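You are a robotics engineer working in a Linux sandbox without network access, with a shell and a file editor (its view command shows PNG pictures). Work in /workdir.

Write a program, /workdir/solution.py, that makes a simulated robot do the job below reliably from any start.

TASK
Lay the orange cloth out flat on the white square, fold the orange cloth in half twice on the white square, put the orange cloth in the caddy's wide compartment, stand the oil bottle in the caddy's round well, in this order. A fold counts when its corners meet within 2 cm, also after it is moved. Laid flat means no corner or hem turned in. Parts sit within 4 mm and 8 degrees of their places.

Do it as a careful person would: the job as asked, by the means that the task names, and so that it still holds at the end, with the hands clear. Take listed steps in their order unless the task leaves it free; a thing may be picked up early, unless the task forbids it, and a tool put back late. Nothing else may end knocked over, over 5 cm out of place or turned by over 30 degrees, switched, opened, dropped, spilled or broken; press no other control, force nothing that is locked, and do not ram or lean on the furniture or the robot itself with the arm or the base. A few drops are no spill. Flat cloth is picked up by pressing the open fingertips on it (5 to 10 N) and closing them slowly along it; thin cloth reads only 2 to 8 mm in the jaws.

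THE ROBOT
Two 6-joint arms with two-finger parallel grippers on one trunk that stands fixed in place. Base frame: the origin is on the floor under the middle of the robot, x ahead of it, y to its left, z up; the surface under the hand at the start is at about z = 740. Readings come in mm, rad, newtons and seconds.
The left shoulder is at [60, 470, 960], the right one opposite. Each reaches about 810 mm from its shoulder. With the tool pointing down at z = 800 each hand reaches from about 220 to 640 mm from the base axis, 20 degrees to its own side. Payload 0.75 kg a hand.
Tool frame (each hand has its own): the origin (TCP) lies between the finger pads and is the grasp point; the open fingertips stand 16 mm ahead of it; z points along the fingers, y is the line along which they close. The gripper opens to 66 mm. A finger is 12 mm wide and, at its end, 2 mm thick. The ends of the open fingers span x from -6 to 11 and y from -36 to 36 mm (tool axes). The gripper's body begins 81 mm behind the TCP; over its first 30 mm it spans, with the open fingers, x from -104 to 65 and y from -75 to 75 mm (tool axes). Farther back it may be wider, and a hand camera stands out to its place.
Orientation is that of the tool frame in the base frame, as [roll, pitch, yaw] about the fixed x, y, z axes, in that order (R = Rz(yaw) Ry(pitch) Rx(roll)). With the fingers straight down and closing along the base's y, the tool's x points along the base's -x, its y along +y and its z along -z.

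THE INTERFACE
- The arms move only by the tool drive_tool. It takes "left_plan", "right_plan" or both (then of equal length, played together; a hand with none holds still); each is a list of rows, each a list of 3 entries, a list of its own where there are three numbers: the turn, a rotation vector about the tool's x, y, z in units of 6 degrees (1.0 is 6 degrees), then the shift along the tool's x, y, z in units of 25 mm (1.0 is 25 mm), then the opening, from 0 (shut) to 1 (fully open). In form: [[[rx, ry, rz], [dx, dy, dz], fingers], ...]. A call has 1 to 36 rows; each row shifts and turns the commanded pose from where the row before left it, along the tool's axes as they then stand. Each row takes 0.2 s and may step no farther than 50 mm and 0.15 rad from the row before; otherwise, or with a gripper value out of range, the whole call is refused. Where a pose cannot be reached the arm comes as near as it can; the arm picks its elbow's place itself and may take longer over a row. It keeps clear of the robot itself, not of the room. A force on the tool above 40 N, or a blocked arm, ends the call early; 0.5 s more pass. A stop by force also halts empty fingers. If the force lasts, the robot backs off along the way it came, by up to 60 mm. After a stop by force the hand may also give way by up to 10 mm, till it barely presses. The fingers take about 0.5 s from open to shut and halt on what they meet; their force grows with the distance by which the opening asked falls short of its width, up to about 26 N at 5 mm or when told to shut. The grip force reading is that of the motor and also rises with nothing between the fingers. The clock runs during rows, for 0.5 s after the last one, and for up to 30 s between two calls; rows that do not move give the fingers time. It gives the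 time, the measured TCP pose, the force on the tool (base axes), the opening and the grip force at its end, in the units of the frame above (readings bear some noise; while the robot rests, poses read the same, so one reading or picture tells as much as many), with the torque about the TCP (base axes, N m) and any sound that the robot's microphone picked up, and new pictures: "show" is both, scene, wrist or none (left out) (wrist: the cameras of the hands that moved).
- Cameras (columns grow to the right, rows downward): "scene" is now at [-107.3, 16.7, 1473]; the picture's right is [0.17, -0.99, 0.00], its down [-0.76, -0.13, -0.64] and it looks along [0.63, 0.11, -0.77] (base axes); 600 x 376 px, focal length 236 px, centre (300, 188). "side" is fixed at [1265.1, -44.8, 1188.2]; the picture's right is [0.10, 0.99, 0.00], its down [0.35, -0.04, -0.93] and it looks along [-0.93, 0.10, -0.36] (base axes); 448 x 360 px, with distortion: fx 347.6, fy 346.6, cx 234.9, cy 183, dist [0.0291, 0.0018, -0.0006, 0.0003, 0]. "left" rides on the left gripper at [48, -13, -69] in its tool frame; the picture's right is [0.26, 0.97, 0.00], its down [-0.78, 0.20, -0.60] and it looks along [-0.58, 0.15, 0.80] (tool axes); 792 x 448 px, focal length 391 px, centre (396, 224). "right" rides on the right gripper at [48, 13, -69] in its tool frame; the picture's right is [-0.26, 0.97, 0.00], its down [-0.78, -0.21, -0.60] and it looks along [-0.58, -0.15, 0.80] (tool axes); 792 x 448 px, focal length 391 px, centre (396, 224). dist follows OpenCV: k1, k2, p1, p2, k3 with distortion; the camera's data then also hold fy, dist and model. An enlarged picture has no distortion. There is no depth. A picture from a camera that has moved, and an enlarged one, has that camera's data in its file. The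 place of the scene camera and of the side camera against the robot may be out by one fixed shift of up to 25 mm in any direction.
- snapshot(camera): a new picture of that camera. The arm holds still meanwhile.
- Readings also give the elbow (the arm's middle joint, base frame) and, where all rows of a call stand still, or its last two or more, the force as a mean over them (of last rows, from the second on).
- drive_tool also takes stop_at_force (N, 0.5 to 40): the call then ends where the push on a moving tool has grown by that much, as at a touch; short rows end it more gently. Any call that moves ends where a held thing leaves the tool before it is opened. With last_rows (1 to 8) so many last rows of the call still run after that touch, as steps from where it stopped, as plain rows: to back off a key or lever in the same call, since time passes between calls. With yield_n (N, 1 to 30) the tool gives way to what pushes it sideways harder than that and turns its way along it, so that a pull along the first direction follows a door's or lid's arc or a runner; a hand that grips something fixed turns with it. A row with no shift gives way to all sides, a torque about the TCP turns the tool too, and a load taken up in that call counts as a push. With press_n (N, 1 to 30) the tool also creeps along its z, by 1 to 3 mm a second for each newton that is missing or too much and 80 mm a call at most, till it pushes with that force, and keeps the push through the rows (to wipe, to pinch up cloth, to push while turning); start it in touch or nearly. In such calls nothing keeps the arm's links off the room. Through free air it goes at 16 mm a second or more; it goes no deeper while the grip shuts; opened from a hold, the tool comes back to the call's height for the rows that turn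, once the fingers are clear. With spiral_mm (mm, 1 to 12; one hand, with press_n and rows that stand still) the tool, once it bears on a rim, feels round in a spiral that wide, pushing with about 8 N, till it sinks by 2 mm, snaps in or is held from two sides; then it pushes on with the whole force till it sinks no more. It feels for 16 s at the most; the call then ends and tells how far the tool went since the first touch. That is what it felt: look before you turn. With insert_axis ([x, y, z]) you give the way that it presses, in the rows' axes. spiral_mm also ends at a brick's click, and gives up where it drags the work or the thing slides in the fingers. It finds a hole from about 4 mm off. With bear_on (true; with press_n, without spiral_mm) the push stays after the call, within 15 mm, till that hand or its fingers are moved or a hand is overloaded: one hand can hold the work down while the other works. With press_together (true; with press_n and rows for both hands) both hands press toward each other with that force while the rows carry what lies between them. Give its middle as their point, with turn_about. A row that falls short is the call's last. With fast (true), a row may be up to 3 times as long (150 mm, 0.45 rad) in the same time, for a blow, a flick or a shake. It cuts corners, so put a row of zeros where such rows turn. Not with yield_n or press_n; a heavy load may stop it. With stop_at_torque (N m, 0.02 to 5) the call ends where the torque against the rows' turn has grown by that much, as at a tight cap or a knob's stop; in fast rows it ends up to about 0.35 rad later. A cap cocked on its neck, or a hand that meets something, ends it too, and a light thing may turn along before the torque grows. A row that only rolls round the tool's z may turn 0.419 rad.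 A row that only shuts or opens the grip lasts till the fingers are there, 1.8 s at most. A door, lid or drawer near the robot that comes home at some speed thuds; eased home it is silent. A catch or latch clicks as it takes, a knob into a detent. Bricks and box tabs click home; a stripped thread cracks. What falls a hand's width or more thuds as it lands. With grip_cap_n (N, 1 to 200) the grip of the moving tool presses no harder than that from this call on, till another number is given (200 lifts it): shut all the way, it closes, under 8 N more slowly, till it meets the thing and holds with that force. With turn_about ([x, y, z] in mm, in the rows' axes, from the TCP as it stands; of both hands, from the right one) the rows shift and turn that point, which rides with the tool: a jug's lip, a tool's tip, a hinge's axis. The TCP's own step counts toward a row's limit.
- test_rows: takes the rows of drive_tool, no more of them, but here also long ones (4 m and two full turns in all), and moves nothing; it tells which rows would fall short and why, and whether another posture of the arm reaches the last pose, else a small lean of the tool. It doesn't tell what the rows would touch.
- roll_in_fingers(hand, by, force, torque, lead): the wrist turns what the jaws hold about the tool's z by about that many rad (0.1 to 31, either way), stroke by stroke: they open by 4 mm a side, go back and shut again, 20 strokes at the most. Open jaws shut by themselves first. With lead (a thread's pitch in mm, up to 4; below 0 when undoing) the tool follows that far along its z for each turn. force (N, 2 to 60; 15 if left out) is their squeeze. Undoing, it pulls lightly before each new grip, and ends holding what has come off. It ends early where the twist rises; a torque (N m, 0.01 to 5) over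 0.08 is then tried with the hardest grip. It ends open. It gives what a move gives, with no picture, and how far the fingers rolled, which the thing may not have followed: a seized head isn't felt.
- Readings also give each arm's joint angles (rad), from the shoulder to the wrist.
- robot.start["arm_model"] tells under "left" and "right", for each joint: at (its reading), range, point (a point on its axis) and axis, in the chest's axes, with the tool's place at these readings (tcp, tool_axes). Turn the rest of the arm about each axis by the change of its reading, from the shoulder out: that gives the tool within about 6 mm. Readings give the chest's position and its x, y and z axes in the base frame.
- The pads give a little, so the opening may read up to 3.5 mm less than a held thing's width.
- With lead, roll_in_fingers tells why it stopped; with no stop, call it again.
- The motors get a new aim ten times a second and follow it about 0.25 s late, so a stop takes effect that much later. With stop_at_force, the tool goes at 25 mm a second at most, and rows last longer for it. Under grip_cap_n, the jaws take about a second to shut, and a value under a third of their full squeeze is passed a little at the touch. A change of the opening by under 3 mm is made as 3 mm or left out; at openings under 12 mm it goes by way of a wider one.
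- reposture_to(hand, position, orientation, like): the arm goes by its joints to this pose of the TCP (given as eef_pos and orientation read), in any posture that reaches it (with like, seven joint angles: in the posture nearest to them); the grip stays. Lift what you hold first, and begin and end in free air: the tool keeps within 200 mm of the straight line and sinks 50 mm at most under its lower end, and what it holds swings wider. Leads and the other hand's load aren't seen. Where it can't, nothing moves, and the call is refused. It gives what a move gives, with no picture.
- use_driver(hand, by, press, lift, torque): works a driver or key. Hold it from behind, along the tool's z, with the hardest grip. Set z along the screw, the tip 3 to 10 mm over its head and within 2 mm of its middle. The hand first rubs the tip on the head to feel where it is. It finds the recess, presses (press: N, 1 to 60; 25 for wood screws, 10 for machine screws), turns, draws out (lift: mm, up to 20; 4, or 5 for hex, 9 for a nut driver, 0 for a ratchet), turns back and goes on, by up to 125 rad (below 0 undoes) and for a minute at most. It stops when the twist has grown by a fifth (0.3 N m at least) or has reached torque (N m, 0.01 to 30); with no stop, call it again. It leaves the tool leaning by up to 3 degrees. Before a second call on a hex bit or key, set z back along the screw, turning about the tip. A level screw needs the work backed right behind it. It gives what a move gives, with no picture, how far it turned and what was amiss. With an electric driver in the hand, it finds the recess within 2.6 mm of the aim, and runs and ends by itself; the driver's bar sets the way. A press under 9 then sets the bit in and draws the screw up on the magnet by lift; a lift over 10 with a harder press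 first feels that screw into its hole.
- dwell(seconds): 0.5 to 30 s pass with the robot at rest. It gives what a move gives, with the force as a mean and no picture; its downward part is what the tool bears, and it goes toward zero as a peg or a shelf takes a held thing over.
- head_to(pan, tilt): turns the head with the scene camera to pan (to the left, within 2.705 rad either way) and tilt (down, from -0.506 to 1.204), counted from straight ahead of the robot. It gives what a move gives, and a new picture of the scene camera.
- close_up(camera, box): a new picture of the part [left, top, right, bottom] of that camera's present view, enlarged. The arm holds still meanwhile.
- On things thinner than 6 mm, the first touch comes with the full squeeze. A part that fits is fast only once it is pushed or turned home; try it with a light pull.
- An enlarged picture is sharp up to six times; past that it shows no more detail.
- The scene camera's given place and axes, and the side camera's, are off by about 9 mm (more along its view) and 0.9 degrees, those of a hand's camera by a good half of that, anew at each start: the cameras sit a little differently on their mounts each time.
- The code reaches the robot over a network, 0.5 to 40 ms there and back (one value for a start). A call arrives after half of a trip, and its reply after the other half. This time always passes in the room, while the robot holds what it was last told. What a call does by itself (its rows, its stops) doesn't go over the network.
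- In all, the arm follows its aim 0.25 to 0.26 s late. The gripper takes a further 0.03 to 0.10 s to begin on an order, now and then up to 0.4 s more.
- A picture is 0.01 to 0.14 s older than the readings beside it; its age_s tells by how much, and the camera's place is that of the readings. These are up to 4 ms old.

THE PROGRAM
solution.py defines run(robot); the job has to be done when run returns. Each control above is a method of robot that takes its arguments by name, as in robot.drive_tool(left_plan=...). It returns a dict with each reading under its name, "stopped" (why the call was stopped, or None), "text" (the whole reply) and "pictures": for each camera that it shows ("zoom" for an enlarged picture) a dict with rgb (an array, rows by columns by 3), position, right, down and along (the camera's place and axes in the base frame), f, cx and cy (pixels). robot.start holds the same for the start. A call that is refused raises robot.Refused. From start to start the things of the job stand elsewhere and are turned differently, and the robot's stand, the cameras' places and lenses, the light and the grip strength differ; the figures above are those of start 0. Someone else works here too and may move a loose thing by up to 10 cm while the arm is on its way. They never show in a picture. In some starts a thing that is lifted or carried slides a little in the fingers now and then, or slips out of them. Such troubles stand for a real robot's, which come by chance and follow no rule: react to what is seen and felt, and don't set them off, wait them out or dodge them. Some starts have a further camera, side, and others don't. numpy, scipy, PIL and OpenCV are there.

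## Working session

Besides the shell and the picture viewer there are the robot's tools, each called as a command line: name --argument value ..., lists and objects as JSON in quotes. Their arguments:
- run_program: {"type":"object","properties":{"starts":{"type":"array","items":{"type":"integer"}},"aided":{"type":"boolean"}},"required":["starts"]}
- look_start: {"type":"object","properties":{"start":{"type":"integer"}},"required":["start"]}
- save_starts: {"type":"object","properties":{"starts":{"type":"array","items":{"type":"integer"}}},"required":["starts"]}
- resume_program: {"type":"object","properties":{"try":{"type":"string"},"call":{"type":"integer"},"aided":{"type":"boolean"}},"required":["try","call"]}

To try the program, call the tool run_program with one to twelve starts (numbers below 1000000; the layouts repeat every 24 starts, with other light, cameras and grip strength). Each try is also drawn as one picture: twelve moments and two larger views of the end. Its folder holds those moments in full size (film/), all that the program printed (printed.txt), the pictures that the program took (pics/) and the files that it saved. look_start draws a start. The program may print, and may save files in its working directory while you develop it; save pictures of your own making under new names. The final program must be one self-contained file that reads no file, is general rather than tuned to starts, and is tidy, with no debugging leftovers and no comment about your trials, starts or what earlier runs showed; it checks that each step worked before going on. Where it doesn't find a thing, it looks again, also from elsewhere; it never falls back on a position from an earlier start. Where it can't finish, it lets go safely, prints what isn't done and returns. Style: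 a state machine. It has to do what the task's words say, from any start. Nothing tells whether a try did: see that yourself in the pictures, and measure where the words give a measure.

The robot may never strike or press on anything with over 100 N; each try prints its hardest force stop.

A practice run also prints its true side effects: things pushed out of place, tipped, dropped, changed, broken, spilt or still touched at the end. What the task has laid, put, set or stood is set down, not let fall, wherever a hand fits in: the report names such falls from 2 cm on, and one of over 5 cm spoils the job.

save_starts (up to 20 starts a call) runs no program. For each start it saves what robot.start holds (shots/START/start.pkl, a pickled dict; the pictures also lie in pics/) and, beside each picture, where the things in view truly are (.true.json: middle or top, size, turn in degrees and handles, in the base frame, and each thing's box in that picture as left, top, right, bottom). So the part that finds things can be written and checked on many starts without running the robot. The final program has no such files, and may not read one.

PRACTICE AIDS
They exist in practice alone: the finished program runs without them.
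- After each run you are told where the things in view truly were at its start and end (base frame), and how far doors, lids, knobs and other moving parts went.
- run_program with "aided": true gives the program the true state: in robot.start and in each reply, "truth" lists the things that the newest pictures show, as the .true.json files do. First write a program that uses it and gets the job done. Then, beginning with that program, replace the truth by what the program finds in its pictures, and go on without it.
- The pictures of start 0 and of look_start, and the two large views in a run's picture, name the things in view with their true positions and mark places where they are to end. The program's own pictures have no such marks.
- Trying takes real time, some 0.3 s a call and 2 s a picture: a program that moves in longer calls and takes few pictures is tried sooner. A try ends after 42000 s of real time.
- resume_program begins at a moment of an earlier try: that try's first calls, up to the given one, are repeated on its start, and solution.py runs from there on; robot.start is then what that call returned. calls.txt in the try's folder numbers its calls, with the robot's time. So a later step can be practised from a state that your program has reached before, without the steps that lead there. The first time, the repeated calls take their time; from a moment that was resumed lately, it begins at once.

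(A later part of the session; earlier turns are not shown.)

```bash
cd /workdir; cat src/cloth.py src/things.py src/handling.py src/grip.py
```

```text
# ---------------------------------------------------------------- the cloth's outline

class Outline:
    """The cloth's silhouette on the table, counter-clockwise in steps of 2 mm, with its tips."""

    STEP = 2.0

    def __init__(self, points):
        if np.sum(cross2(points, np.roll(points, -1, 0))) < 0:
            points = points[::-1]
        closed = np.vstack([points, points[:1]])
        run = np.concatenate([[0], np.cumsum(np.linalg.norm(np.diff(closed, axis=0), axis=1))])
        marks = np.arange(0, run[-1], self.STEP)
        self.points = np.column_stack([np.interp(marks, run, closed[:, k]) for k in (0, 1)])
        self.contour = self.points.astype(np.float32)
        moments = cv2.moments(self.contour)
        self.area = moments["m00"]
        self.middle = np.array([moments["m10"], moments["m01"]]) / max(self.area, 1.0)
        self.tips = self.find_tips()

    def depth(self, point):
        """How far inside the outline a point lies."""
        return cv2.pointPolygonTest(self.contour, (float(point[0]), float(point[1])), True)

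    def edge_from(self, index, way):
        """A point on the edge that leaves this place, the edge's direction and how far it runs straight."""
        ahead = self.points[(index + way * np.arange(min(170, len(self.points) // 2))) % len(self.points)]
        run = 10
        while run < len(ahead) - 1:
            chord = unit(ahead[run + 1] - ahead[2])
            if np.abs(cross2(ahead[2:run + 1] - ahead[2], chord)).max() > 2.5 + 0.02 * run:
                break
            run += 1
        part = ahead[3:int(np.clip(0.7 * run, 10, 25))]
        direction = np.linalg.svd(part - part.mean(0))[2][0]
        return part.mean(0), direction * np.sign(direction @ (part[-1] - part[0])), run * self.STEP

    def find_tips(self):
        if len(self.points) < 60:
            return []
        before, after = self.points - np.roll(self.points, 8, 0), np.roll(self.points, -8, 0) - self.points
        bend = np.arctan2(cross2(before, after), np.sum(before * after, 1))
        bend = ndimage.gaussian_filter1d(bend, 1.0, mode="wrap")
        tips = []
        for index in np.flatnonzero((bend == ndimage.maximum_filter1d(bend, 13, mode="wrap")) & (bend > 0.4)):
            (p, a, run_a), (q, b, run_b) = self.edge_from(index, 1), self.edge_from(index, -1)
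            angle = np.arctan2(cross2(a, b), a @ b) % (2 * np.pi)
            place = self.points[index]
            if 0.3 < angle < 2.6:
                meeting = p + a * cross2(q - p, b) / cross2(a, b)
                place = place + (meeting - place) * min(1.0, 4.0 / (norm(meeting - place) + 1e-9))
                tips.append(Tip(place, turned(a, angle / 2), angle, (run_a, run_b), norm(meeting - self.points[index])))
        return tips

    def farthest(self, scores):
        """The tip at the point with the highest score, or a blunt stand-in for one."""
        place = self.points[np.argmax(scores)]
        near = [tip for tip in self.tips if norm(tip.place - place) < 14]
        return max(near, key=lambda tip: tip.cornerness) if near else Tip(place, unit(self.middle - place), 2.4, (0, 0), 10.0)


class Sheet:
    """An outline taken as four-sided. Corners run near right, far right, far left, near left."""

    def __init__(self, outline):
        points = outline.points
        box = cv2.boxPoints(cv2.minAreaRect(outline.contour))
        yaw = wrapped(bearing(box[1] - box[0]), np.pi / 2)
        scores = [points @ heading(yaw + (k - 1.5) * np.pi / 2) for k in range(4)]
        self.tips = [outline.farthest(score) for score in scores]
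        ends = [int(np.argmax(score)) for score in scores]
        lines, self.waviness = [], []
        for first, last in zip(ends, ends[1:] + ends[:1]):
            side = np.roll(points, -first, 0)[:max((last - first) % len(points), 6)]
            side = side[len(side) // 6:-(len(side) // 6)].astype(np.float32)
            direction, point = cv2.fitLine(side, cv2.DIST_HUBER, 2, 0.01, 0.01).reshape(2, 2).astype(float)
            lines.append((point, direction))
            self.waviness.append(float(np.abs(cross2(side - point, direction)).max()))
        self.corners = np.array([p + a * cross2(q - p, b) / cross2(a, b) if abs(cross2(a, b)) > 0.5 else points[end]
                                 for (p, a), (q, b), end in zip(lines, lines[-1:] + lines[:-1], ends)])
        edges = np.roll(self.corners, -1, 0) - self.corners
        self.sides = np.linalg.norm(edges, axis=1)
        self.gaps = np.array([max(0.0, -outline.depth(corner)) for corner in self.corners])
        self.middle = self.corners.mean(0)
        self.yaw = bearing(edges[0] - edges[2] + turned(edges[1] - edges[3], -np.pi / 2))


class Tip:
    """A convex bend of the outline."""

    def __init__(self, place, inward, angle, runs, bluntness):
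        self.place, self.inward, self.angle, self.runs = place, inward, angle, runs
        # Where a fold crosses a hem the outline is obtuse, so a sharper tip is likely one of the cloth's corners.
        self.cornerness = float(np.interp(np.degrees(angle), [20, 45, 80, 96, 110], [0.5, 0.75, 1.0, 1.0, 0.05])
                                * np.interp(min(runs), [20, 45], [0.6, 1.0])
                                * np.interp(bluntness * np.sin(angle / 2), [3, 10], [1.0, 0.5]))


def orange_outline(view, square, z=TABLE + 1.5, left_limit=SQUARE / 2 + 28):
    """The largest orange patch on the table to the right of the caddy, or None."""
    rgb = cv2.GaussianBlur(view.rgb, (0, 0), 0.7)
    pixels = np.stack(np.indices(rgb.shape[:2])[::-1], -1)
    offset = view.on_plane(pixels, z) - square
    table = (offset[..., 0] > -TABLE_FRONT - 12) & (offset[..., 0] < 380) & (offset[..., 1] > -TABLE_RIGHT - 5) & (offset[..., 1] < left_limit)
    logs = np.log(rgb + 6)
    red, yellow, light = logs[..., 0] - logs[..., 1], logs[..., 0] - logs[..., 2], logs[..., 0]
    from_square = np.abs(offset).max(-1) - SQUARE / 2
    bare = table & (from_square > 10) & view.clear_of_stand(pixels)
    if bare.sum() < 500:
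        return None
    bare &= np.abs(yellow - np.percentile(yellow[bare], 35)) < 0.12
    red, yellow, light = (value - np.median(value[bare]) for value in (red, yellow, light))
    orange = np.maximum(red / 0.075, yellow / 0.26)
    core = table & (orange > 1.3) & (light > -0.3)
    if core.sum() < 100:
        return None
    shadow = np.interp(-light, [0.15, 0.5, 1.0], [0.0, 1.8, 4.0])
    level = np.median(orange[core])
    mask = table & (orange > np.where(from_square < -2, 0.12 * level - 0.3 + 0.5 * shadow, min(1.0, 0.38 * level) + shadow))
    mask = cv2.morphologyEx(mask.astype(np.uint8), cv2.MORPH_CLOSE, np.ones((3, 3)))
    labels, count = ndimage.label(cv2.morphologyEx(mask, cv2.MORPH_OPEN, np.ones((2, 2)), anchor=(0, 0)))
    if not count:
        return None
    patch = labels == 1 + np.argmax(np.bincount(labels[core], minlength=count + 1)[1:])
    patch = (ndimage.binary_dilation(patch, iterations=2) & (mask > 0)).astype(np.uint8)
    patch = cv2.morphologyEx(patch, cv2.MORPH_CLOSE, cv2.getStructuringElement(cv2.MORPH_ELLIPSE, (13, 13)))
    contour = max(cv2.findContours(patch, cv2.RETR_EXTERNAL, cv2.CHAIN_APPROX_NONE)[0], key=len)
    points = view.on_plane(ndimage.gaussian_filter1d(contour[:, 0].astype(float), 1.0, axis=0, mode="wrap"), z)
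    if len(points) < 60:
        return None
    outline = Outline(points)
    return outline if outline.area > 0.08 * CLOTH ** 2 else None


# ---------------------------------------------------------------- the caddy and the bottle

def arc(radius, z, middle, width, count=16):
    angles = middle + np.linspace(-width / 2, width / 2, count, endpoint=width < 6)
    return raised(radius * heading(angles).T, z)


def edge_contrast(view, image, edge, places, gap):
    """For each place, how much higher the image is inside each point of edge(gap) than outside it."""
    inner, outer = (sample(image, view.project(raised(places, 0.0)[..., None, :] + edge(d))) for d in (-gap, gap))
    return inner - outer


def best_place(score, around, reach):
    """The place within reach where score(places, gap) peaks, searched ever finer, and its score."""
    peak = 0.0
    for step, gap in ((2.5, 3.0), (0.7, 1.6), (0.2, 0.9)):
        marks = np.arange(-reach, reach + step / 2, step)
        places = around + np.stack(np.meshgrid(marks, marks), -1).reshape(-1, 2)
        scores = score(places, gap)
        around, reach, peak = places[np.argmax(scores)], 2 * step, max(peak, scores.max())
    return around, peak


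def find_well(view, around, reach):
    """The middle of the well's rim: a round hole, darker than the wood all round it."""
    rgb = cv2.GaussianBlur(view.rgb, (0, 0), 0.8)
    dark = -np.log(rgb[..., 1] + 10)

    def score(places, gap):
        contrast = edge_contrast(view, dark, lambda d: arc(WELL / 2 + d, CADDY_TOP, 0.0, 2 * np.pi, 24), places, gap)
        return np.clip(contrast, -0.5, 0.5).mean(1) if gap > 2 else np.clip(contrast, -0.5, 0.9).mean(1)

    place, peak = best_place(score, around, reach)
    return place if peak > 0.33 else None


def caddy_yaw(view, well):
    """The heading from the compartment to the well, from the compartment's rim."""
    light = np.log(cv2.GaussianBlur(view.rgb[..., 1], (0, 0), 0.8) + 10)
    along = np.linspace(-0.45, 0.45, 30)

    def contrast(yaw):
        total = 0.0
        for middle, outward in (((COMPARTMENT[0] / 2, 0), (1, 0)), ((0, COMPARTMENT[1] / 2), (0, 1)),
                                ((0, -COMPARTMENT[1] / 2), (0, -1))):
            edge = np.add(middle, along[:, None] * turned(outward, np.pi / 2) * COMPARTMENT) - [WELL_TO_COMPARTMENT, 0]
            inner, outer = (sample(light, view.project(raised(well + turned(edge + d * np.array(outward), yaw), CADDY_TOP)))
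                            for d in (-2.5, 2.5))
            total += np.clip(outer - inner, -0.3, 0.3).mean()
        return total

    yaws = np.arange(-0.8, 0.8, 0.01)
    return float(yaws[np.argmax(ndimage.uniform_filter1d([contrast(yaw) for yaw in yaws], 3))])


def find_bottle(view, around, reach, foot=TABLE, with_body=True):
    """Where the bottle stands, from the outlines of its grey cap and its brown body."""
    rgb = cv2.GaussianBlur(view.rgb, (0, 0), 0.8)
    colour = rgb[..., 0] - rgb[..., 2]
    grey = np.interp(colour / max(np.percentile(colour, 75), 10.0), [0.15, 0.6], [1.0, 0.0])
    brown = np.interp(warmth(rgb), [0.35, 0.6], [0.0, 1.0])
    away = bearing(around - view.position[:2])

    def cap(d):
        return np.vstack([arc(CAP / 2 + d, foot + BOTTLE_HEIGHT, away, np.pi),
                          arc(CAP / 2 + d, foot + BOTTLE_HEIGHT - CAP_HEIGHT, away + np.pi, np.pi)])

    def body(d):
        return np.vstack([arc(BOTTLE / 2 + d, foot + height, away, np.pi, 2) for height in (4, 10, 16, 22, 28, 80)])

    def score(places, gap):
        fit = edge_contrast(view, grey, cap, places, gap).mean(1)
        return np.sqrt(np.maximum(fit, 0) * np.maximum(edge_contrast(view, brown, body, places, gap).mean(1), 0)) if with_body else fit

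    place, peak = best_place(score, around, reach)
    return place if peak > 0.45 else None


# ---------------------------------------------------------------- handling cloth

CREEP = 0.06 * UP  # a row that doesn't move at all would wait for the fingers


class Pinch:
    """Where a hand is to pinch: the outer finger's spot, the way from it to the inner finger, and the opening.

    The inner finger stays put while the jaws shut, unless the pinch is centred.
    """

    def __init__(self, hand, outer, inward, opening=40.0, centred=False, floor=TABLE, stance=None):
        self.hand, self.opening, self.centred, self.floor = hand, opening, centred, floor
        self.middle = outer + unit(inward) * opening / 2
        outward = heading(radial(hand, self.middle))
        utmost = self.middle + outward * (6.0 + max(0.0, outward @ unit(inward)) * opening / 2 * (not centred))
        self.stance = stance or level_attitude(hand, raised(utmost, floor), bearing(inward) + np.pi / 2)
        if self.middle[0] < STAND_FRONT + 7 + 0.1 * abs(self.middle[1] - SHOULDER[hand][1]):
            self.stance = None
        if self.stance:
            self.yaw, self.tilt = self.stance
            self.axes = attitude(self.yaw, self.tilt)
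            self.sign = np.sign(self.axes[:2, 1] @ inward)
            self.line = self.sign * self.axes[:2, 1]
            self.askew = abs(float(cross2(self.line, unit(inward))))

    @classmethod
    def at_tip(cls, hand, tip, inset=13.0, opening=38.0, floor=TABLE):
        """Across a tip, along its middle line."""
        return cls(hand, tip.place + inset * tip.inward, tip.inward, opening, floor=floor)

    @classmethod
    def along_hem(cls, hand, outer, along, inside, inset=9.0, opening=38.0, centred=False):
        """A pleat in a hem, with both fingers on the cloth even where the jaws can't be set parallel to it."""
        across = turned(unit(along), np.pi / 2)
        across *= np.sign(across @ inside)
        pinch = cls(hand, outer + inset * across, along, opening, centred)
        if pinch.stance:
            pinch.middle = pinch.middle + across * max(0.0, pinch.askew * opening / 2 - 2.0)
        return pinch

    def touch(self):
        """The tool's tip when the fingers touch down."""
        pad = min(9.0, 2.5 + 20 * self.tilt)
        return raised(self.middle - pad * self.axes[:2, 0], touch_height(self.axes, self.floor))

    def widen(self, more):
        self.opening += more
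        if not self.centred:
            self.middle = self.middle + self.line * more / 2


def touch_height(axes, floor=TABLE):
    return floor + 0.5 + 9.0 * norm(axes[:2, 2])


class Handler:
    """The hands' moves with the cloth."""

    def __init__(self, arms):
        self.arms = arms
        self.held = {}

    def holds(self, *hands):
        return all(hand in self.held and self.arms.width(hand) > 1.2 for hand in hands)

    def press_on(self, spots, depth=4.5):
        """From just above, brings each tip to its spot and aims so much deeper, which presses with about 10 N."""
        arms = self.arms
        arms.move({hand: [(spot - depth * UP,)] for hand, spot in spots.items()}, speed=50)
        short = {hand: np.clip(depth - arms.miss(hand)[2], -4, 4) for hand in spots}
        if max(map(abs, short.values())) > 2.0:
            arms.move({hand: [(arms.aim(hand)[0] - short[hand] * UP,)] for hand in spots})

    def work_jaws(self, pinches, widths):
        """Takes the pressed jaws through these shares of each pinch's opening."""
        tracks = {}
        for p in pinches:
            tip, axes = self.arms.aim(p.hand)
            start = self.arms.opening[p.hand]
            slide = 0.0 if p.centred else p.sign / 2
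            tracks[p.hand] = [(tip + slide * (start - width) * axes[:, 1] - CREEP * row, axes, width)
                              for row, width in enumerate(widths(p), 1)]
        self.arms.play(tracks)

    def shut_on(self, pinches):
        self.press_on({p.hand: p.touch() for p in pinches})
        self.note('down', {p.hand: p.touch() for p in pinches})
        self.work_jaws(pinches, lambda p: (*np.linspace(p.opening, 13.0, 6)[1:], 0.0, 0.0))
        self.note('shut', {p.hand: p.touch() for p in pinches})
        self.held.update({p.hand: p for p in pinches})

    def pinch(self, pinches, retry=True, from_side=0.0):
        """Presses the open fingertips on the cloth and shuts them. True if every hand then holds some."""
        arms = self.arms
        arms.move({p.hand: [(p.touch() + [0, SIDE[p.hand] * from_side, 90], p.axes, p.opening),
                            (p.touch() + 40 * UP,), (p.touch() + 12 * UP,)] for p in pinches})
        self.shut_on(pinches)
        missed = [p for p in pinches if not self.holds(p.hand)]
        if missed and retry:
            for p in missed:
                p.widen(14.0)
            arms.move({p.hand: [(arms.aim(p.hand)[0] + 20 * UP, None, 12.0), (p.touch() + 16 * UP, None, p.opening), (None,)]
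                       for p in missed})
            self.shut_on(missed)
        return self.holds(*(p.hand for p in pinches))

    def let_go(self, hands, sweep=(0.0, 0.0)):
        """Opens the jaws; a sweep lays over the flap that stood in them."""
        paths = {}
        for hand in hands:
            tip = self.arms.aim(hand)[0] + raised(sweep, 0.0)
            now = self.arms.aim(hand)[0]
            paths[hand] = [(now + CREEP, None, 16.0 if any(sweep) else 44.0), (now + 2 * CREEP,), (now + 3 * CREEP,),
                           (tip + 4 * CREEP,), (tip + 45 * UP,)]
            self.held.pop(hand, None)
        self.arms.move(paths, speed=110)

    def unpinch(self, hands):
        """Presses down and opens the jaws along the table, which draws the pleats flat again."""
        arms = self.arms
        pinches = [self.held.pop(hand) for hand in hands]
        self.press_on({p.hand: raised(arms.aim(p.hand)[0], touch_height(arms.aim(p.hand)[1], p.floor)) for p in pinches}, 3.5)
        self.note('updown')
        self.work_jaws(pinches, lambda p: np.linspace(12.0, min(FULL_OPEN, p.opening + 6), 5))
        arms.move({hand: [(arms.aim(hand)[0] + 45 * UP,)] for hand in hands}, speed=110)

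    def drag(self, strokes, opening=16.0):
        """Presses the fingertips on the cloth and slides it: (from, to) for each hand. False if out of reach."""
        stances = {hand: level_attitude(hand, raised(max(ends, key=lambda p: norm(p - SHOULDER[hand][:2])), TABLE),
                                        radial(hand, ends[1])) for hand, ends in strokes.items()}
        if not all(stances.values()):
            return False
        arms = self.arms
        axes = {hand: attitude(*stance) for hand, stance in stances.items()}
        spots = {hand: raised(strokes[hand][0], touch_height(axes[hand])) for hand in strokes}
        arms.move({hand: [(spot + 80 * UP, axes[hand], opening), (spot + 12 * UP,)] for hand, spot in spots.items()})
        self.press_on(spots)
        self.note('dragdown')
        arms.move({hand: [(raised(strokes[hand][1], arms.aim(hand)[0][2]),)] for hand in strokes}, speed=70)
        self.note('dragged')
        arms.move({hand: [(arms.aim(hand)[0] + 45 * UP,)] for hand in strokes}, speed=110)
        return True

    @staticmethod
    def trail(length, travel, slack=20.0, last=6.0):
        """(distance, height) of a hand that lays hanging cloth down: level at first, so that its end trails."""
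        laid = min(25 + slack, 0.3 * length)
        return [(0.0, length + slack), (travel - length + laid - 10, length - laid), (travel - 25, last + 12), (travel, last)]

    def lay_kite(self, hand, start, end):
        """Hangs the cloth from one hand and draws it out on the table."""
        tip, _ = self.arms.aim(hand)
        self.arms.move({hand: [(tip + 100 * UP,), (raised((tip[:2] + start) / 2, TABLE + 380), attitude()),
                               (raised(start, TABLE + 445), attitude())]})
        self.arms.move({hand: [(raised(start + gone * unit(end - start), TABLE + height), attitude())
                               for gone, height in self.trail(392.0, norm(end - start), 32.0, 14.0)]}, speed=200)

    def lay(self, start, end, length, stretch=3.0, ease=20.0, keep_tilts=False):
        """Both hands lift the cloth till it hangs by this length, turn it across the way and lay it from start to end."""
        arms = self.arms
        tips = {hand: arms.pose(hand)[0][:2] for hand in HANDS}
        middle, line = (tips["left"] + tips["right"]) / 2, tips["left"] - tips["right"]
        turn, span = wrapped(np.pi / 2 - bearing(line)), norm(line) + stretch
        yaws = {hand: radial(hand, tips[hand]) + wrapped(bearing(arms.aim(hand)[1][:2, 1]) - np.pi / 2 - radial(hand, tips[hand]))
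                for hand in HANDS}
        tilts = {hand: self.held[hand].tilt for hand in HANDS}

        def waypoint(hand, place, height, share, width, upright=1.0):
            tip = raised(place + SIDE[hand] * width / 2 * heading(bearing(line) + share * turn), TABLE + height)
            yaw = np.clip(yaws[hand] + share * turn, radial(hand, tip) - 2.6, radial(hand, tip) + 2.6)
            return tip, attitude(yaw, tilts[hand] * (1.0 if keep_tilts else 1 - upright))

        lift, down = {}, {}
        for hand in HANDS:
            lift[hand] = [(raised(tips[hand] - SIDE[hand] * ease / 2 * unit(line), TABLE + 50),)]
            for share in np.linspace(0, 1, 6):
                height = np.interp(share, [0.0, 0.8], [100.0, length + 35])
                lift[hand].append(waypoint(hand, middle + share * (start - middle), height, share, norm(line) - ease, share))
            lift[hand].append(waypoint(hand, start, length + 35, 1.0, span))
            down[hand] = [waypoint(hand, start + gone * unit(end - start), height, 1.0, span)
                          for gone, height in self.trail(length, norm(end - start))]
            stance = None if keep_tilts else level_attitude(hand, raised(down[hand][-1][0], TABLE), yaws[hand] + turn)
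            if stance and abs(wrapped(stance[0] - yaws[hand] - turn)) > np.pi / 2:
                stance = (stance[0] + np.pi, -stance[1])
            axes = attitude(*stance) if stance else down[hand][-1][1]
            down[hand][-2:] = [(tip + 9 * norm(axes[:2, 2]) * UP, axes) for tip, _ in down[hand][-2:]]
        arms.move(lift)
        self.hang()
        arms.move(down, speed=200)
        self.note('laid')
        return self.holds(*HANDS)


class BottleGrip:
    """Where the bottle's foot is in the tool frame, and how the hand's camera corrects the well's place."""

    def __init__(self, offset, tilt, well_error):
        self.offset, self.tilt, self.well_error = offset, tilt, well_error

    def foot(self, tip, axes):
        return tip + axes @ self.offset

    def pose(self, foot, lean):
        axes = attitude(radial("left", foot), self.tilt + lean)
        return foot - axes @ self.offset, axes
```

```bash
cd /workdir; cat src/job_look.py src/job_flat.py src/job_fold.py
```

```text
# ---------------------------------------------------------------- the job

class Job:
    def __init__(self, robot):
        self.robot = robot
        self.arms = Arms(robot)
        self.eyes = Eyes(robot, self.arms)
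        self.handler = Handler(self.arms)
        self.square, self.square_yaw = None, 0.0
        self.cloth = None
        self.well, self.caddy_yaw, self.grip = None, 0.0, None
        self.spent = collections.Counter()
        self.just_held, self.tail = [], None
        self.random = np.random.default_rng(0)

    # ------------------------------------------------------------ moving about and looking

    def park(self, hands=HANDS, wide=True):
        """Lifts the hands and takes them to the sides, out of the scene camera's way."""
        paths = {}
        for hand in hands:
            tip, axes = self.arms.aim(hand)
            place = np.array([340.0, 470.0 * SIDE[hand], 1010.0])
            if not wide:
                place = np.array([np.clip(tip[0], 330.0, 520.0), self.square[1] + 235.0 * SIDE[hand], 900.0])
                place[1] = SIDE[hand] * max(SIDE[hand] * place[1], 190.0)
            if norm(tip - place) > 30:
                paths[hand] = [(raised(tip, max(tip[2], 860.0)), axes), (place, attitude(), 44.0)]
        if paths:
            self.arms.move(paths, speed=240)

    def calibrate(self):
        self.park()
        self.eyes.turn_head(0.0, 0.85)
        middle = rough_square(self.eyes.scene(raised(rectangle(np.array([520.0, 20.0]), (680, 800)), TABLE)))
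        if middle is None:
            return False
        scene = self.eyes.scene(raised(rectangle(middle, SQUARE + 130), TABLE))
        shots = {hand: [] for hand in HANDS}
        for around, distance, height in ((1.6, 370, 260), (2.4, 270, 330), (1.4, 250, 280), (1.8, 220, 180)):
            paths = {}
            for hand in HANDS:
                tip = raised(middle + distance * heading(SIDE[hand] * around), TABLE + height)
                tip[0] = np.clip(tip[0], 290.0, 560.0)
                toward = middle - tip[:2]
                paths[hand] = [(tip, attitude(bearing(toward), np.arctan2(norm(toward), height) - 0.42), FULL_OPEN)]
            self.arms.move(paths, speed=240)
            self.arms.rest(HANDS, show="wrist")
            for hand in HANDS:
                shots[hand].append(self.eyes.raw_wrist(hand))
        result = self.eyes.calibrate(middle, scene, shots)
        if result:
            self.square, self.square_yaw = result
        return bool(result)

    def see_cloth(self):
        zone = rectangle(self.square + [0, -170], (680, 820))
        outline = orange_outline(self.eyes.scene(raised(zone, TABLE)), self.square)
        if outline is not None:
            low, high = outline.points.min(0), outline.points.max(0)
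            zone = rectangle((low + high) / 2, np.maximum(high - low + 70, (200, 460)))
            self.view = self.eyes.scene(raised(zone, TABLE))
            outline = orange_outline(self.view, self.square) or outline
        self.cloth = outline
        return outline

    def spend(self, what, most=4):
        self.spent[what] += 1
        return self.spent[what] <= most

    def step_aside(self):
        """Takes the left hand out of the view of the caddy and the bottle."""
        tip, axes = self.arms.aim("left")
        self.arms.move({"left": [(raised(tip, max(tip[2], 930.0)), axes), (np.array([290.0, 610.0, 1030.0]), attitude(0.5))]}, speed=240)

    def look_elsewhere(self, state):
        return state if self.spend('look', 1) else None

    def see_caddy(self):
        """Finds the well and the caddy's heading; a well that the bottle hides keeps its last place."""
        view = self.eyes.scene(raised(rectangle(self.square + [20, 420], (520, 560)), CADDY_TOP))
        well = find_well(view, self.square + [100, 330], 140)
        if well is not None:
            self.well, self.caddy_yaw = well, caddy_yaw(view, well)
        return view

    def on_table(self, pinch):
        offset = pinch.middle - self.square
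        return bool(pinch.stance) and offset[0] > 18 - TABLE_FRONT and offset[1] > 18 - TABLE_RIGHT

    # ------------------------------------------------------------ states that lay the cloth flat

    def lay_lane(self, away, span):
        """Where the middle between the hands starts and ends when they lay the open cloth down."""
        x, y = self.square
        y += np.clip(-y, -28.0, 28.0)
        if away:
            end = min(max(x + 140, 590.0), SHOULDER["left"][0] + np.sqrt(706 ** 2 - (470 + abs(y) - span / 2) ** 2))
            return np.array([max(end - 390, 255.0, x - TABLE_FRONT + 15), y]), np.array([end, y])
        end = max(np.clip(x - 150, 270.0, 320.0), x - TABLE_FRONT + 40)
        return np.array([min(end + 390, 680.0), y]), np.array([end, y])

    def survey(self):
        self.park(wide=False)
        cloth = self.see_cloth()
        if cloth is None:
            return self.look_elsewhere(self.survey)
        if cloth.area > 0.88 * CLOTH ** 2:
            if self.lies_flat():
                return self.fold_once if self.well_placed() else self.tug
        if cloth.area > 0.6 * CLOTH ** 2 and self.hem_choices():
            return self.take_hem
        return self.take_tip

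    def lies_flat(self):
        sheet = Sheet(self.cloth)
        return self.cloth.area > 0.94 * CLOTH ** 2 and sheet.gaps.max() < 14 and sheet.sides.min() > CLOTH - 22

    def flat_place(self):
        """Where the open cloth is best laid: on the square, as near to the hands' common reach as that allows."""
        return self.square + np.clip([470.0, 0.0] - self.square, -27, 27)

    def well_placed(self):
        sheet = Sheet(self.cloth)
        return np.abs(sheet.corners - self.square).max() < SQUARE / 2 + 2 and abs(sheet.yaw) < 0.2

    def tug(self):
        """Two fingertips near the leading corners slide the open cloth to its place and pull its hem straight."""
        sheet, place = Sheet(self.cloth), self.flat_place()
        ahead = 1.0 if place[0] > sheet.middle[0] else -1.0
        strokes = {}
        for hand, index in zip(HANDS, (2, 1) if ahead > 0 else (3, 0)):
            inset = np.array([ahead * 27.0, SIDE[hand] * 20.0])
            goal = place + np.array([ahead, SIDE[hand]]) * CLOTH / 2
            strokes[hand] = (sheet.corners[index] - turned(inset, sheet.yaw), goal - inset)
        if not self.handler.drag(strokes):
            return self.take_hem
        return self.survey

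    def take_tip(self):
        """The right hand takes the likeliest corner and draws the cloth out by it."""
        self.park()
        cloth = self.see_cloth()
        if cloth is None:
            return self.look_elsewhere(self.survey)
        heaped = cloth.area < 0.3 * CLOTH ** 2
        tips = [(tip.cornerness * self.random.uniform(0.7, 1.0), tip) for tip in cloth.tips
                if all(norm(tip.place - spot) > 60 for spot in self.just_held)]
        if self.tail is not None:
            tips.append((2.0, cloth.farthest(-np.linalg.norm(cloth.points - self.tail, axis=1))))
        elif heaped and self.spend("heap", 2):
            tips.append((2.0, cloth.farthest(cloth.points @ heading(1.8))))
        choices = [(value + norm(tip.place - cloth.middle) / 400, Pinch.at_tip("right", tip, *((9.0, 32.0) if heaped else ())))
                   for value, tip in tips]
        choices += [(0.0, Pinch("right", point, cloth.middle - point)) for point in cloth.points[::20]]
        choices = [(value - 0.6 * pinch.tilt, pinch) for value, pinch in choices if self.on_table(pinch)]
        self.tail, self.just_held = None, []
        if not choices:
            return None
        if not self.handler.pinch([max(choices, key=lambda choice: choice[0])[1]]):
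            self.handler.let_go(["right"])
            return self.take_tip
        start = np.array([max(335.0, self.square[0] - 225), min(self.square[1] + 160, 175.0)])
        self.handler.lay_kite("right", start, start + 540 * heading(-1.36))
        return self.take_tail

    def drop_anchor(self):
        self.just_held = [self.arms.pose("right")[0][:2]]
        self.handler.let_go(["right"])
        return self.take_tip

    def take_tail(self):
        """The left hand takes the hem near the far end; stretched between the hands, the cloth hangs as a triangle."""
        cloth = self.see_cloth()
        if cloth is None or not self.handler.holds("right"):
            return self.drop_anchor()
        anchor = self.arms.pose("right")[0][:2]
        reaches = np.linalg.norm(cloth.points - anchor, axis=1)
        tail = cloth.points[np.argmax(reaches)]
        choices = []
        if reaches.max() > 330 and reaches.min() < 60:
            for way in (1, -1):
                _, direction, run = cloth.edge_from(int(np.argmax(reaches)), way)
                steps = int(np.clip(run - 16, 56, 90) / Outline.STEP)
                before, spot, after = cloth.points[(np.argmax(reaches) + way * steps + np.array([-8, 0, 8])) % len(reaches)]
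                pinch = Pinch("left", spot + 9 * turned(unit(after - before), np.pi / 2), turned(after - before, np.pi / 2), 36.0)
                spread = abs(cross2(unit(spot - tail), unit(anchor - tail)))
                if self.on_table(pinch) and spread > 0.42:
                    choices.append((min(spread, 0.75) + steps / 150 - 0.2 * pinch.tilt, pinch))
        if not choices:
            self.tail = tail
            return self.drop_anchor()
        if not self.handler.pinch([max(choices, key=lambda choice: choice[0])[1]]):
            self.handler.let_go(["left"])
            self.park(["left"], wide=False)
            return self.take_tail if self.spend("tail", 3) else self.drop_anchor()
        span = norm(self.arms.pose("left")[0][:2] - anchor)
        start = np.array([max(275.0, self.square[0] - 275), min(self.square[1] + 140, 175.0) - span / 2])
        self.handler.lay(start, start + [335, 0], 240.0)
        self.handler.let_go(["left"])
        return self.take_apex

    def take_apex(self):
        """The triangle's apex is a neighbour of the held corner; by these two the cloth hangs open."""
        self.park(["left"], wide=False)
        cloth = self.see_cloth()
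        if cloth is None or not self.handler.holds("right"):
            return self.drop_anchor()
        anchor = self.arms.pose("right")[0][:2]
        apex = cloth.farthest(cloth.points @ heading(np.pi + 0.25))
        pinch = self.corner_pinch("left", apex, anchor)
        if not (self.on_table(pinch) and 205 < norm(apex.place - anchor) < 320):
            self.tail = apex.place
            return self.drop_anchor()
        if not self.handler.pinch([pinch]):
            self.handler.let_go(["left"])
            return self.take_apex if self.spend("apex", 3) else self.drop_anchor()
        return self.lay_open(False)

    def corner_pinch(self, hand, tip, other):
        along = unit(other - tip.place)
        return Pinch.along_hem(hand, tip.place + 12 * along, along, tip.inward)

    def hem_choices(self):
        """Pairs of neighbouring corners that the hands can take, the best first."""
        sheet, choices = Sheet(self.cloth), []
        for pair in ((0, 1), (1, 2), (2, 3), (3, 0)):
            left, right = sorted((sheet.tips[k] for k in pair), key=lambda tip: -tip.place[1])
            line = left.place - right.place
            pinches = [self.corner_pinch("left", left, right.place), self.corner_pinch("right", right, left.place)]
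            clean = left.cornerness + right.cornerness
            if (all(map(self.on_table, pinches)) and 230 < norm(line) < 330 and unit(line)[1] > 0.3
                    and (clean > 1.2 or self.cloth.area > 0.78 * CLOTH ** 2)):
                again = sum(norm(tip.place - spot) < 80 for tip in (left, right) for spot in self.just_held)
                value = clean - 0.6 * again - 0.3 * sum(p.tilt for p in pinches) - sum(sheet.gaps[k] for k in pair) / 60
                away = cross2(line, self.cloth.middle - right.place) > 0
                choices.append((value + unit(line)[1] + self.random.uniform(0, 0.2), pinches, away))
        return sorted(choices, key=lambda choice: -choice[0])

    def take_hem(self):
        """Both hands take two corners of the roughly spread cloth and lay it anew, the same side up."""
        choices = self.hem_choices()
        if not choices:
            return self.take_tip
        _, pinches, away = choices[0]
        if not self.handler.pinch(pinches):
            self.handler.let_go(HANDS)
            return self.survey
        return self.lay_open(away)

    def lay_open(self, away):
        span = norm(self.arms.pose("left")[0] - self.arms.pose("right")[0])
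        held = self.handler.lay(*self.lay_lane(away, span), 288.0)
        self.just_held = [self.arms.pose(hand)[0][:2] for hand in HANDS]
        (self.handler.unpinch if held else self.handler.let_go)(HANDS)
        return self.survey

    # ------------------------------------------------------------ states that fold the cloth and put it away

    def fold_once(self):
        """Lifted by the middles of its side hems, the cloth hangs in half; it is laid down so, spine first."""
        corners = Sheet(self.cloth).corners
        pinches = []
        for hand, near, far in (("left", 3, 2), ("right", 0, 1)):
            middle, along = (corners[near] + corners[far]) / 2, unit(corners[far] - corners[near])
            pinches.append(Pinch.along_hem(hand, middle - 20 * along, along, self.cloth.middle - middle, 11.0, 40.0, True))
        if not all(map(self.on_table, pinches)):
            return self.take_hem
        if not self.handler.pinch(pinches):
            self.handler.let_go(HANDS)
            return self.survey
        end = np.array([max(self.square[0] - 168, 345.0), self.square[1] + np.clip(45 * self.far_side() - self.square[1], -33, 33)])
        self.handler.lay(end + [230, 0], end, 132.0, stretch=1.0, ease=4.0)
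        self.handler.let_go(HANDS, sweep=(-22.0, 0.0))
        return self.check_half

    def far_side(self):
        """1 if the left hand is to take the folded strip's far edge, -1 if the right one."""
        return 1.0 if self.square[1] > -30 else -1.0

    def check_half(self):
        self.park(wide=False)
        if self.see_cloth() is None:
            return self.survey
        sides = Sheet(self.cloth).sides
        if min(sides[1], sides[3]) < CLOTH - 40 or not 120 < np.mean(sides[::2]) < 175:
            return self.survey
        return self.fold_twice

    def fold_twice(self):
        """The same with the strip. The hands stand one behind the other, the near one leaning well back."""
        sheet, side = Sheet(self.cloth), self.far_side()
        far_hand, near_hand = HANDS[::int(side)]
        near, far = (sheet.corners[[0, 3]].mean(0), sheet.corners[[1, 2]].mean(0))
        along = unit(far - near)
        across = turned(along, np.pi / 2)
        near, far = near + 9 * along, far - 11 * along
        for swing in (0.0, 0.1, 0.2, 0.35):
            yaw = bearing(along) - side * swing
            tilt = next((t for t in np.arange(0.0, 0.6, 0.01)
                         if extension(far_hand, raised(far + 6 * along, TABLE), attitude(yaw, t)) < WRIST_REACH - 1), 0.6)
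            if tilt < 0.15:
                break
        pinches = [Pinch(far_hand, far - 23 * across, across, 46.0, True, stance=(yaw, tilt)),
                   Pinch(near_hand, near - 23 * across, across, 46.0, True, stance=(bearing(along) + side * max(swing, 0.2), 0.7))]
        if not self.handler.pinch(pinches, from_side=130.0):
            self.handler.let_go(HANDS)
            return self.check_half
        if side > 0:
            end = np.array([max(self.square[0] - 165, 350.0), self.square[1] + np.clip(20 - self.square[1], -90, 90)])
        else:
            end = np.array([self.square[0] + 10, self.square[1] + np.clip(20 - self.square[1], -90, 90)])
        self.handler.lay(end + [side * 210, 0], end, 130.0, stretch=1.0, ease=0.0, keep_tilts=True)
        self.handler.let_go(HANDS, sweep=(-side * 22.0, 0.0))
        self.corner_index = 2 if side > 0 else 0
        return self.check_quarter

    def check_quarter(self):
        self.park(wide=False)
        if self.see_cloth() is None:
            return self.survey
        sides = Sheet(self.cloth).sides
        if sides.min() < 105 or sides.max() > 185:
            return self.survey
        return self.stow_cloth

    def stow_cloth(self):
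        """The left hand takes all four corners together and lays the folded cloth along the compartment's diagonal."""
        sheet = Sheet(self.cloth)
        self.step_aside()
        self.see_caddy()
        corner = sheet.corners[self.corner_index]
        pinch = self.stack_pinch(corner, unit(sheet.middle - corner))
        if not (self.on_table(pinch) and self.handler.pinch([pinch])):
            self.handler.let_go(["left"])
            return self.check_quarter
        tip, axes = self.arms.aim("left")
        self.arms.move({"left": [(raised(tip[:2] + 15 * pinch.line, TABLE + 60),)]}, speed=120)
        self.hang()
        self.arms.move({"left": [(raised(tip[:2] + 60 * pinch.line, TABLE + 225), attitude(pinch.yaw))]}, speed=150)
        self.hang()
        self.see_caddy()
        middle = self.well - WELL_TO_COMPARTMENT * heading(self.caddy_yaw)
        way = heading(self.caddy_yaw + np.pi / 4) * -np.sign(pinch.line @ heading(self.caddy_yaw + np.pi / 4))
        axes = attitude(pinch.yaw + wrapped(bearing(-way) - bearing(pinch.line)))
        length = 212.0 - pinch.opening - self.stack_inset
        end = length - 98.0
        path = [(-190, length + 62), (-140, length + 30), (-100, length + 6), (-62, length - 22), (end - 25, 26), (end, 14)]
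        self.arms.move({"left": [(raised(middle + gone * way, TABLE + height), axes) for gone, height in path]}, speed=140)
        self.hang()
        pinch.floor = CADDY_FLOOR
        self.stack_release(way)
        return self.check_stowed

    def check_stowed(self):
        self.step_aside()
        self.look_caddy()
        return self.take_bottle
```

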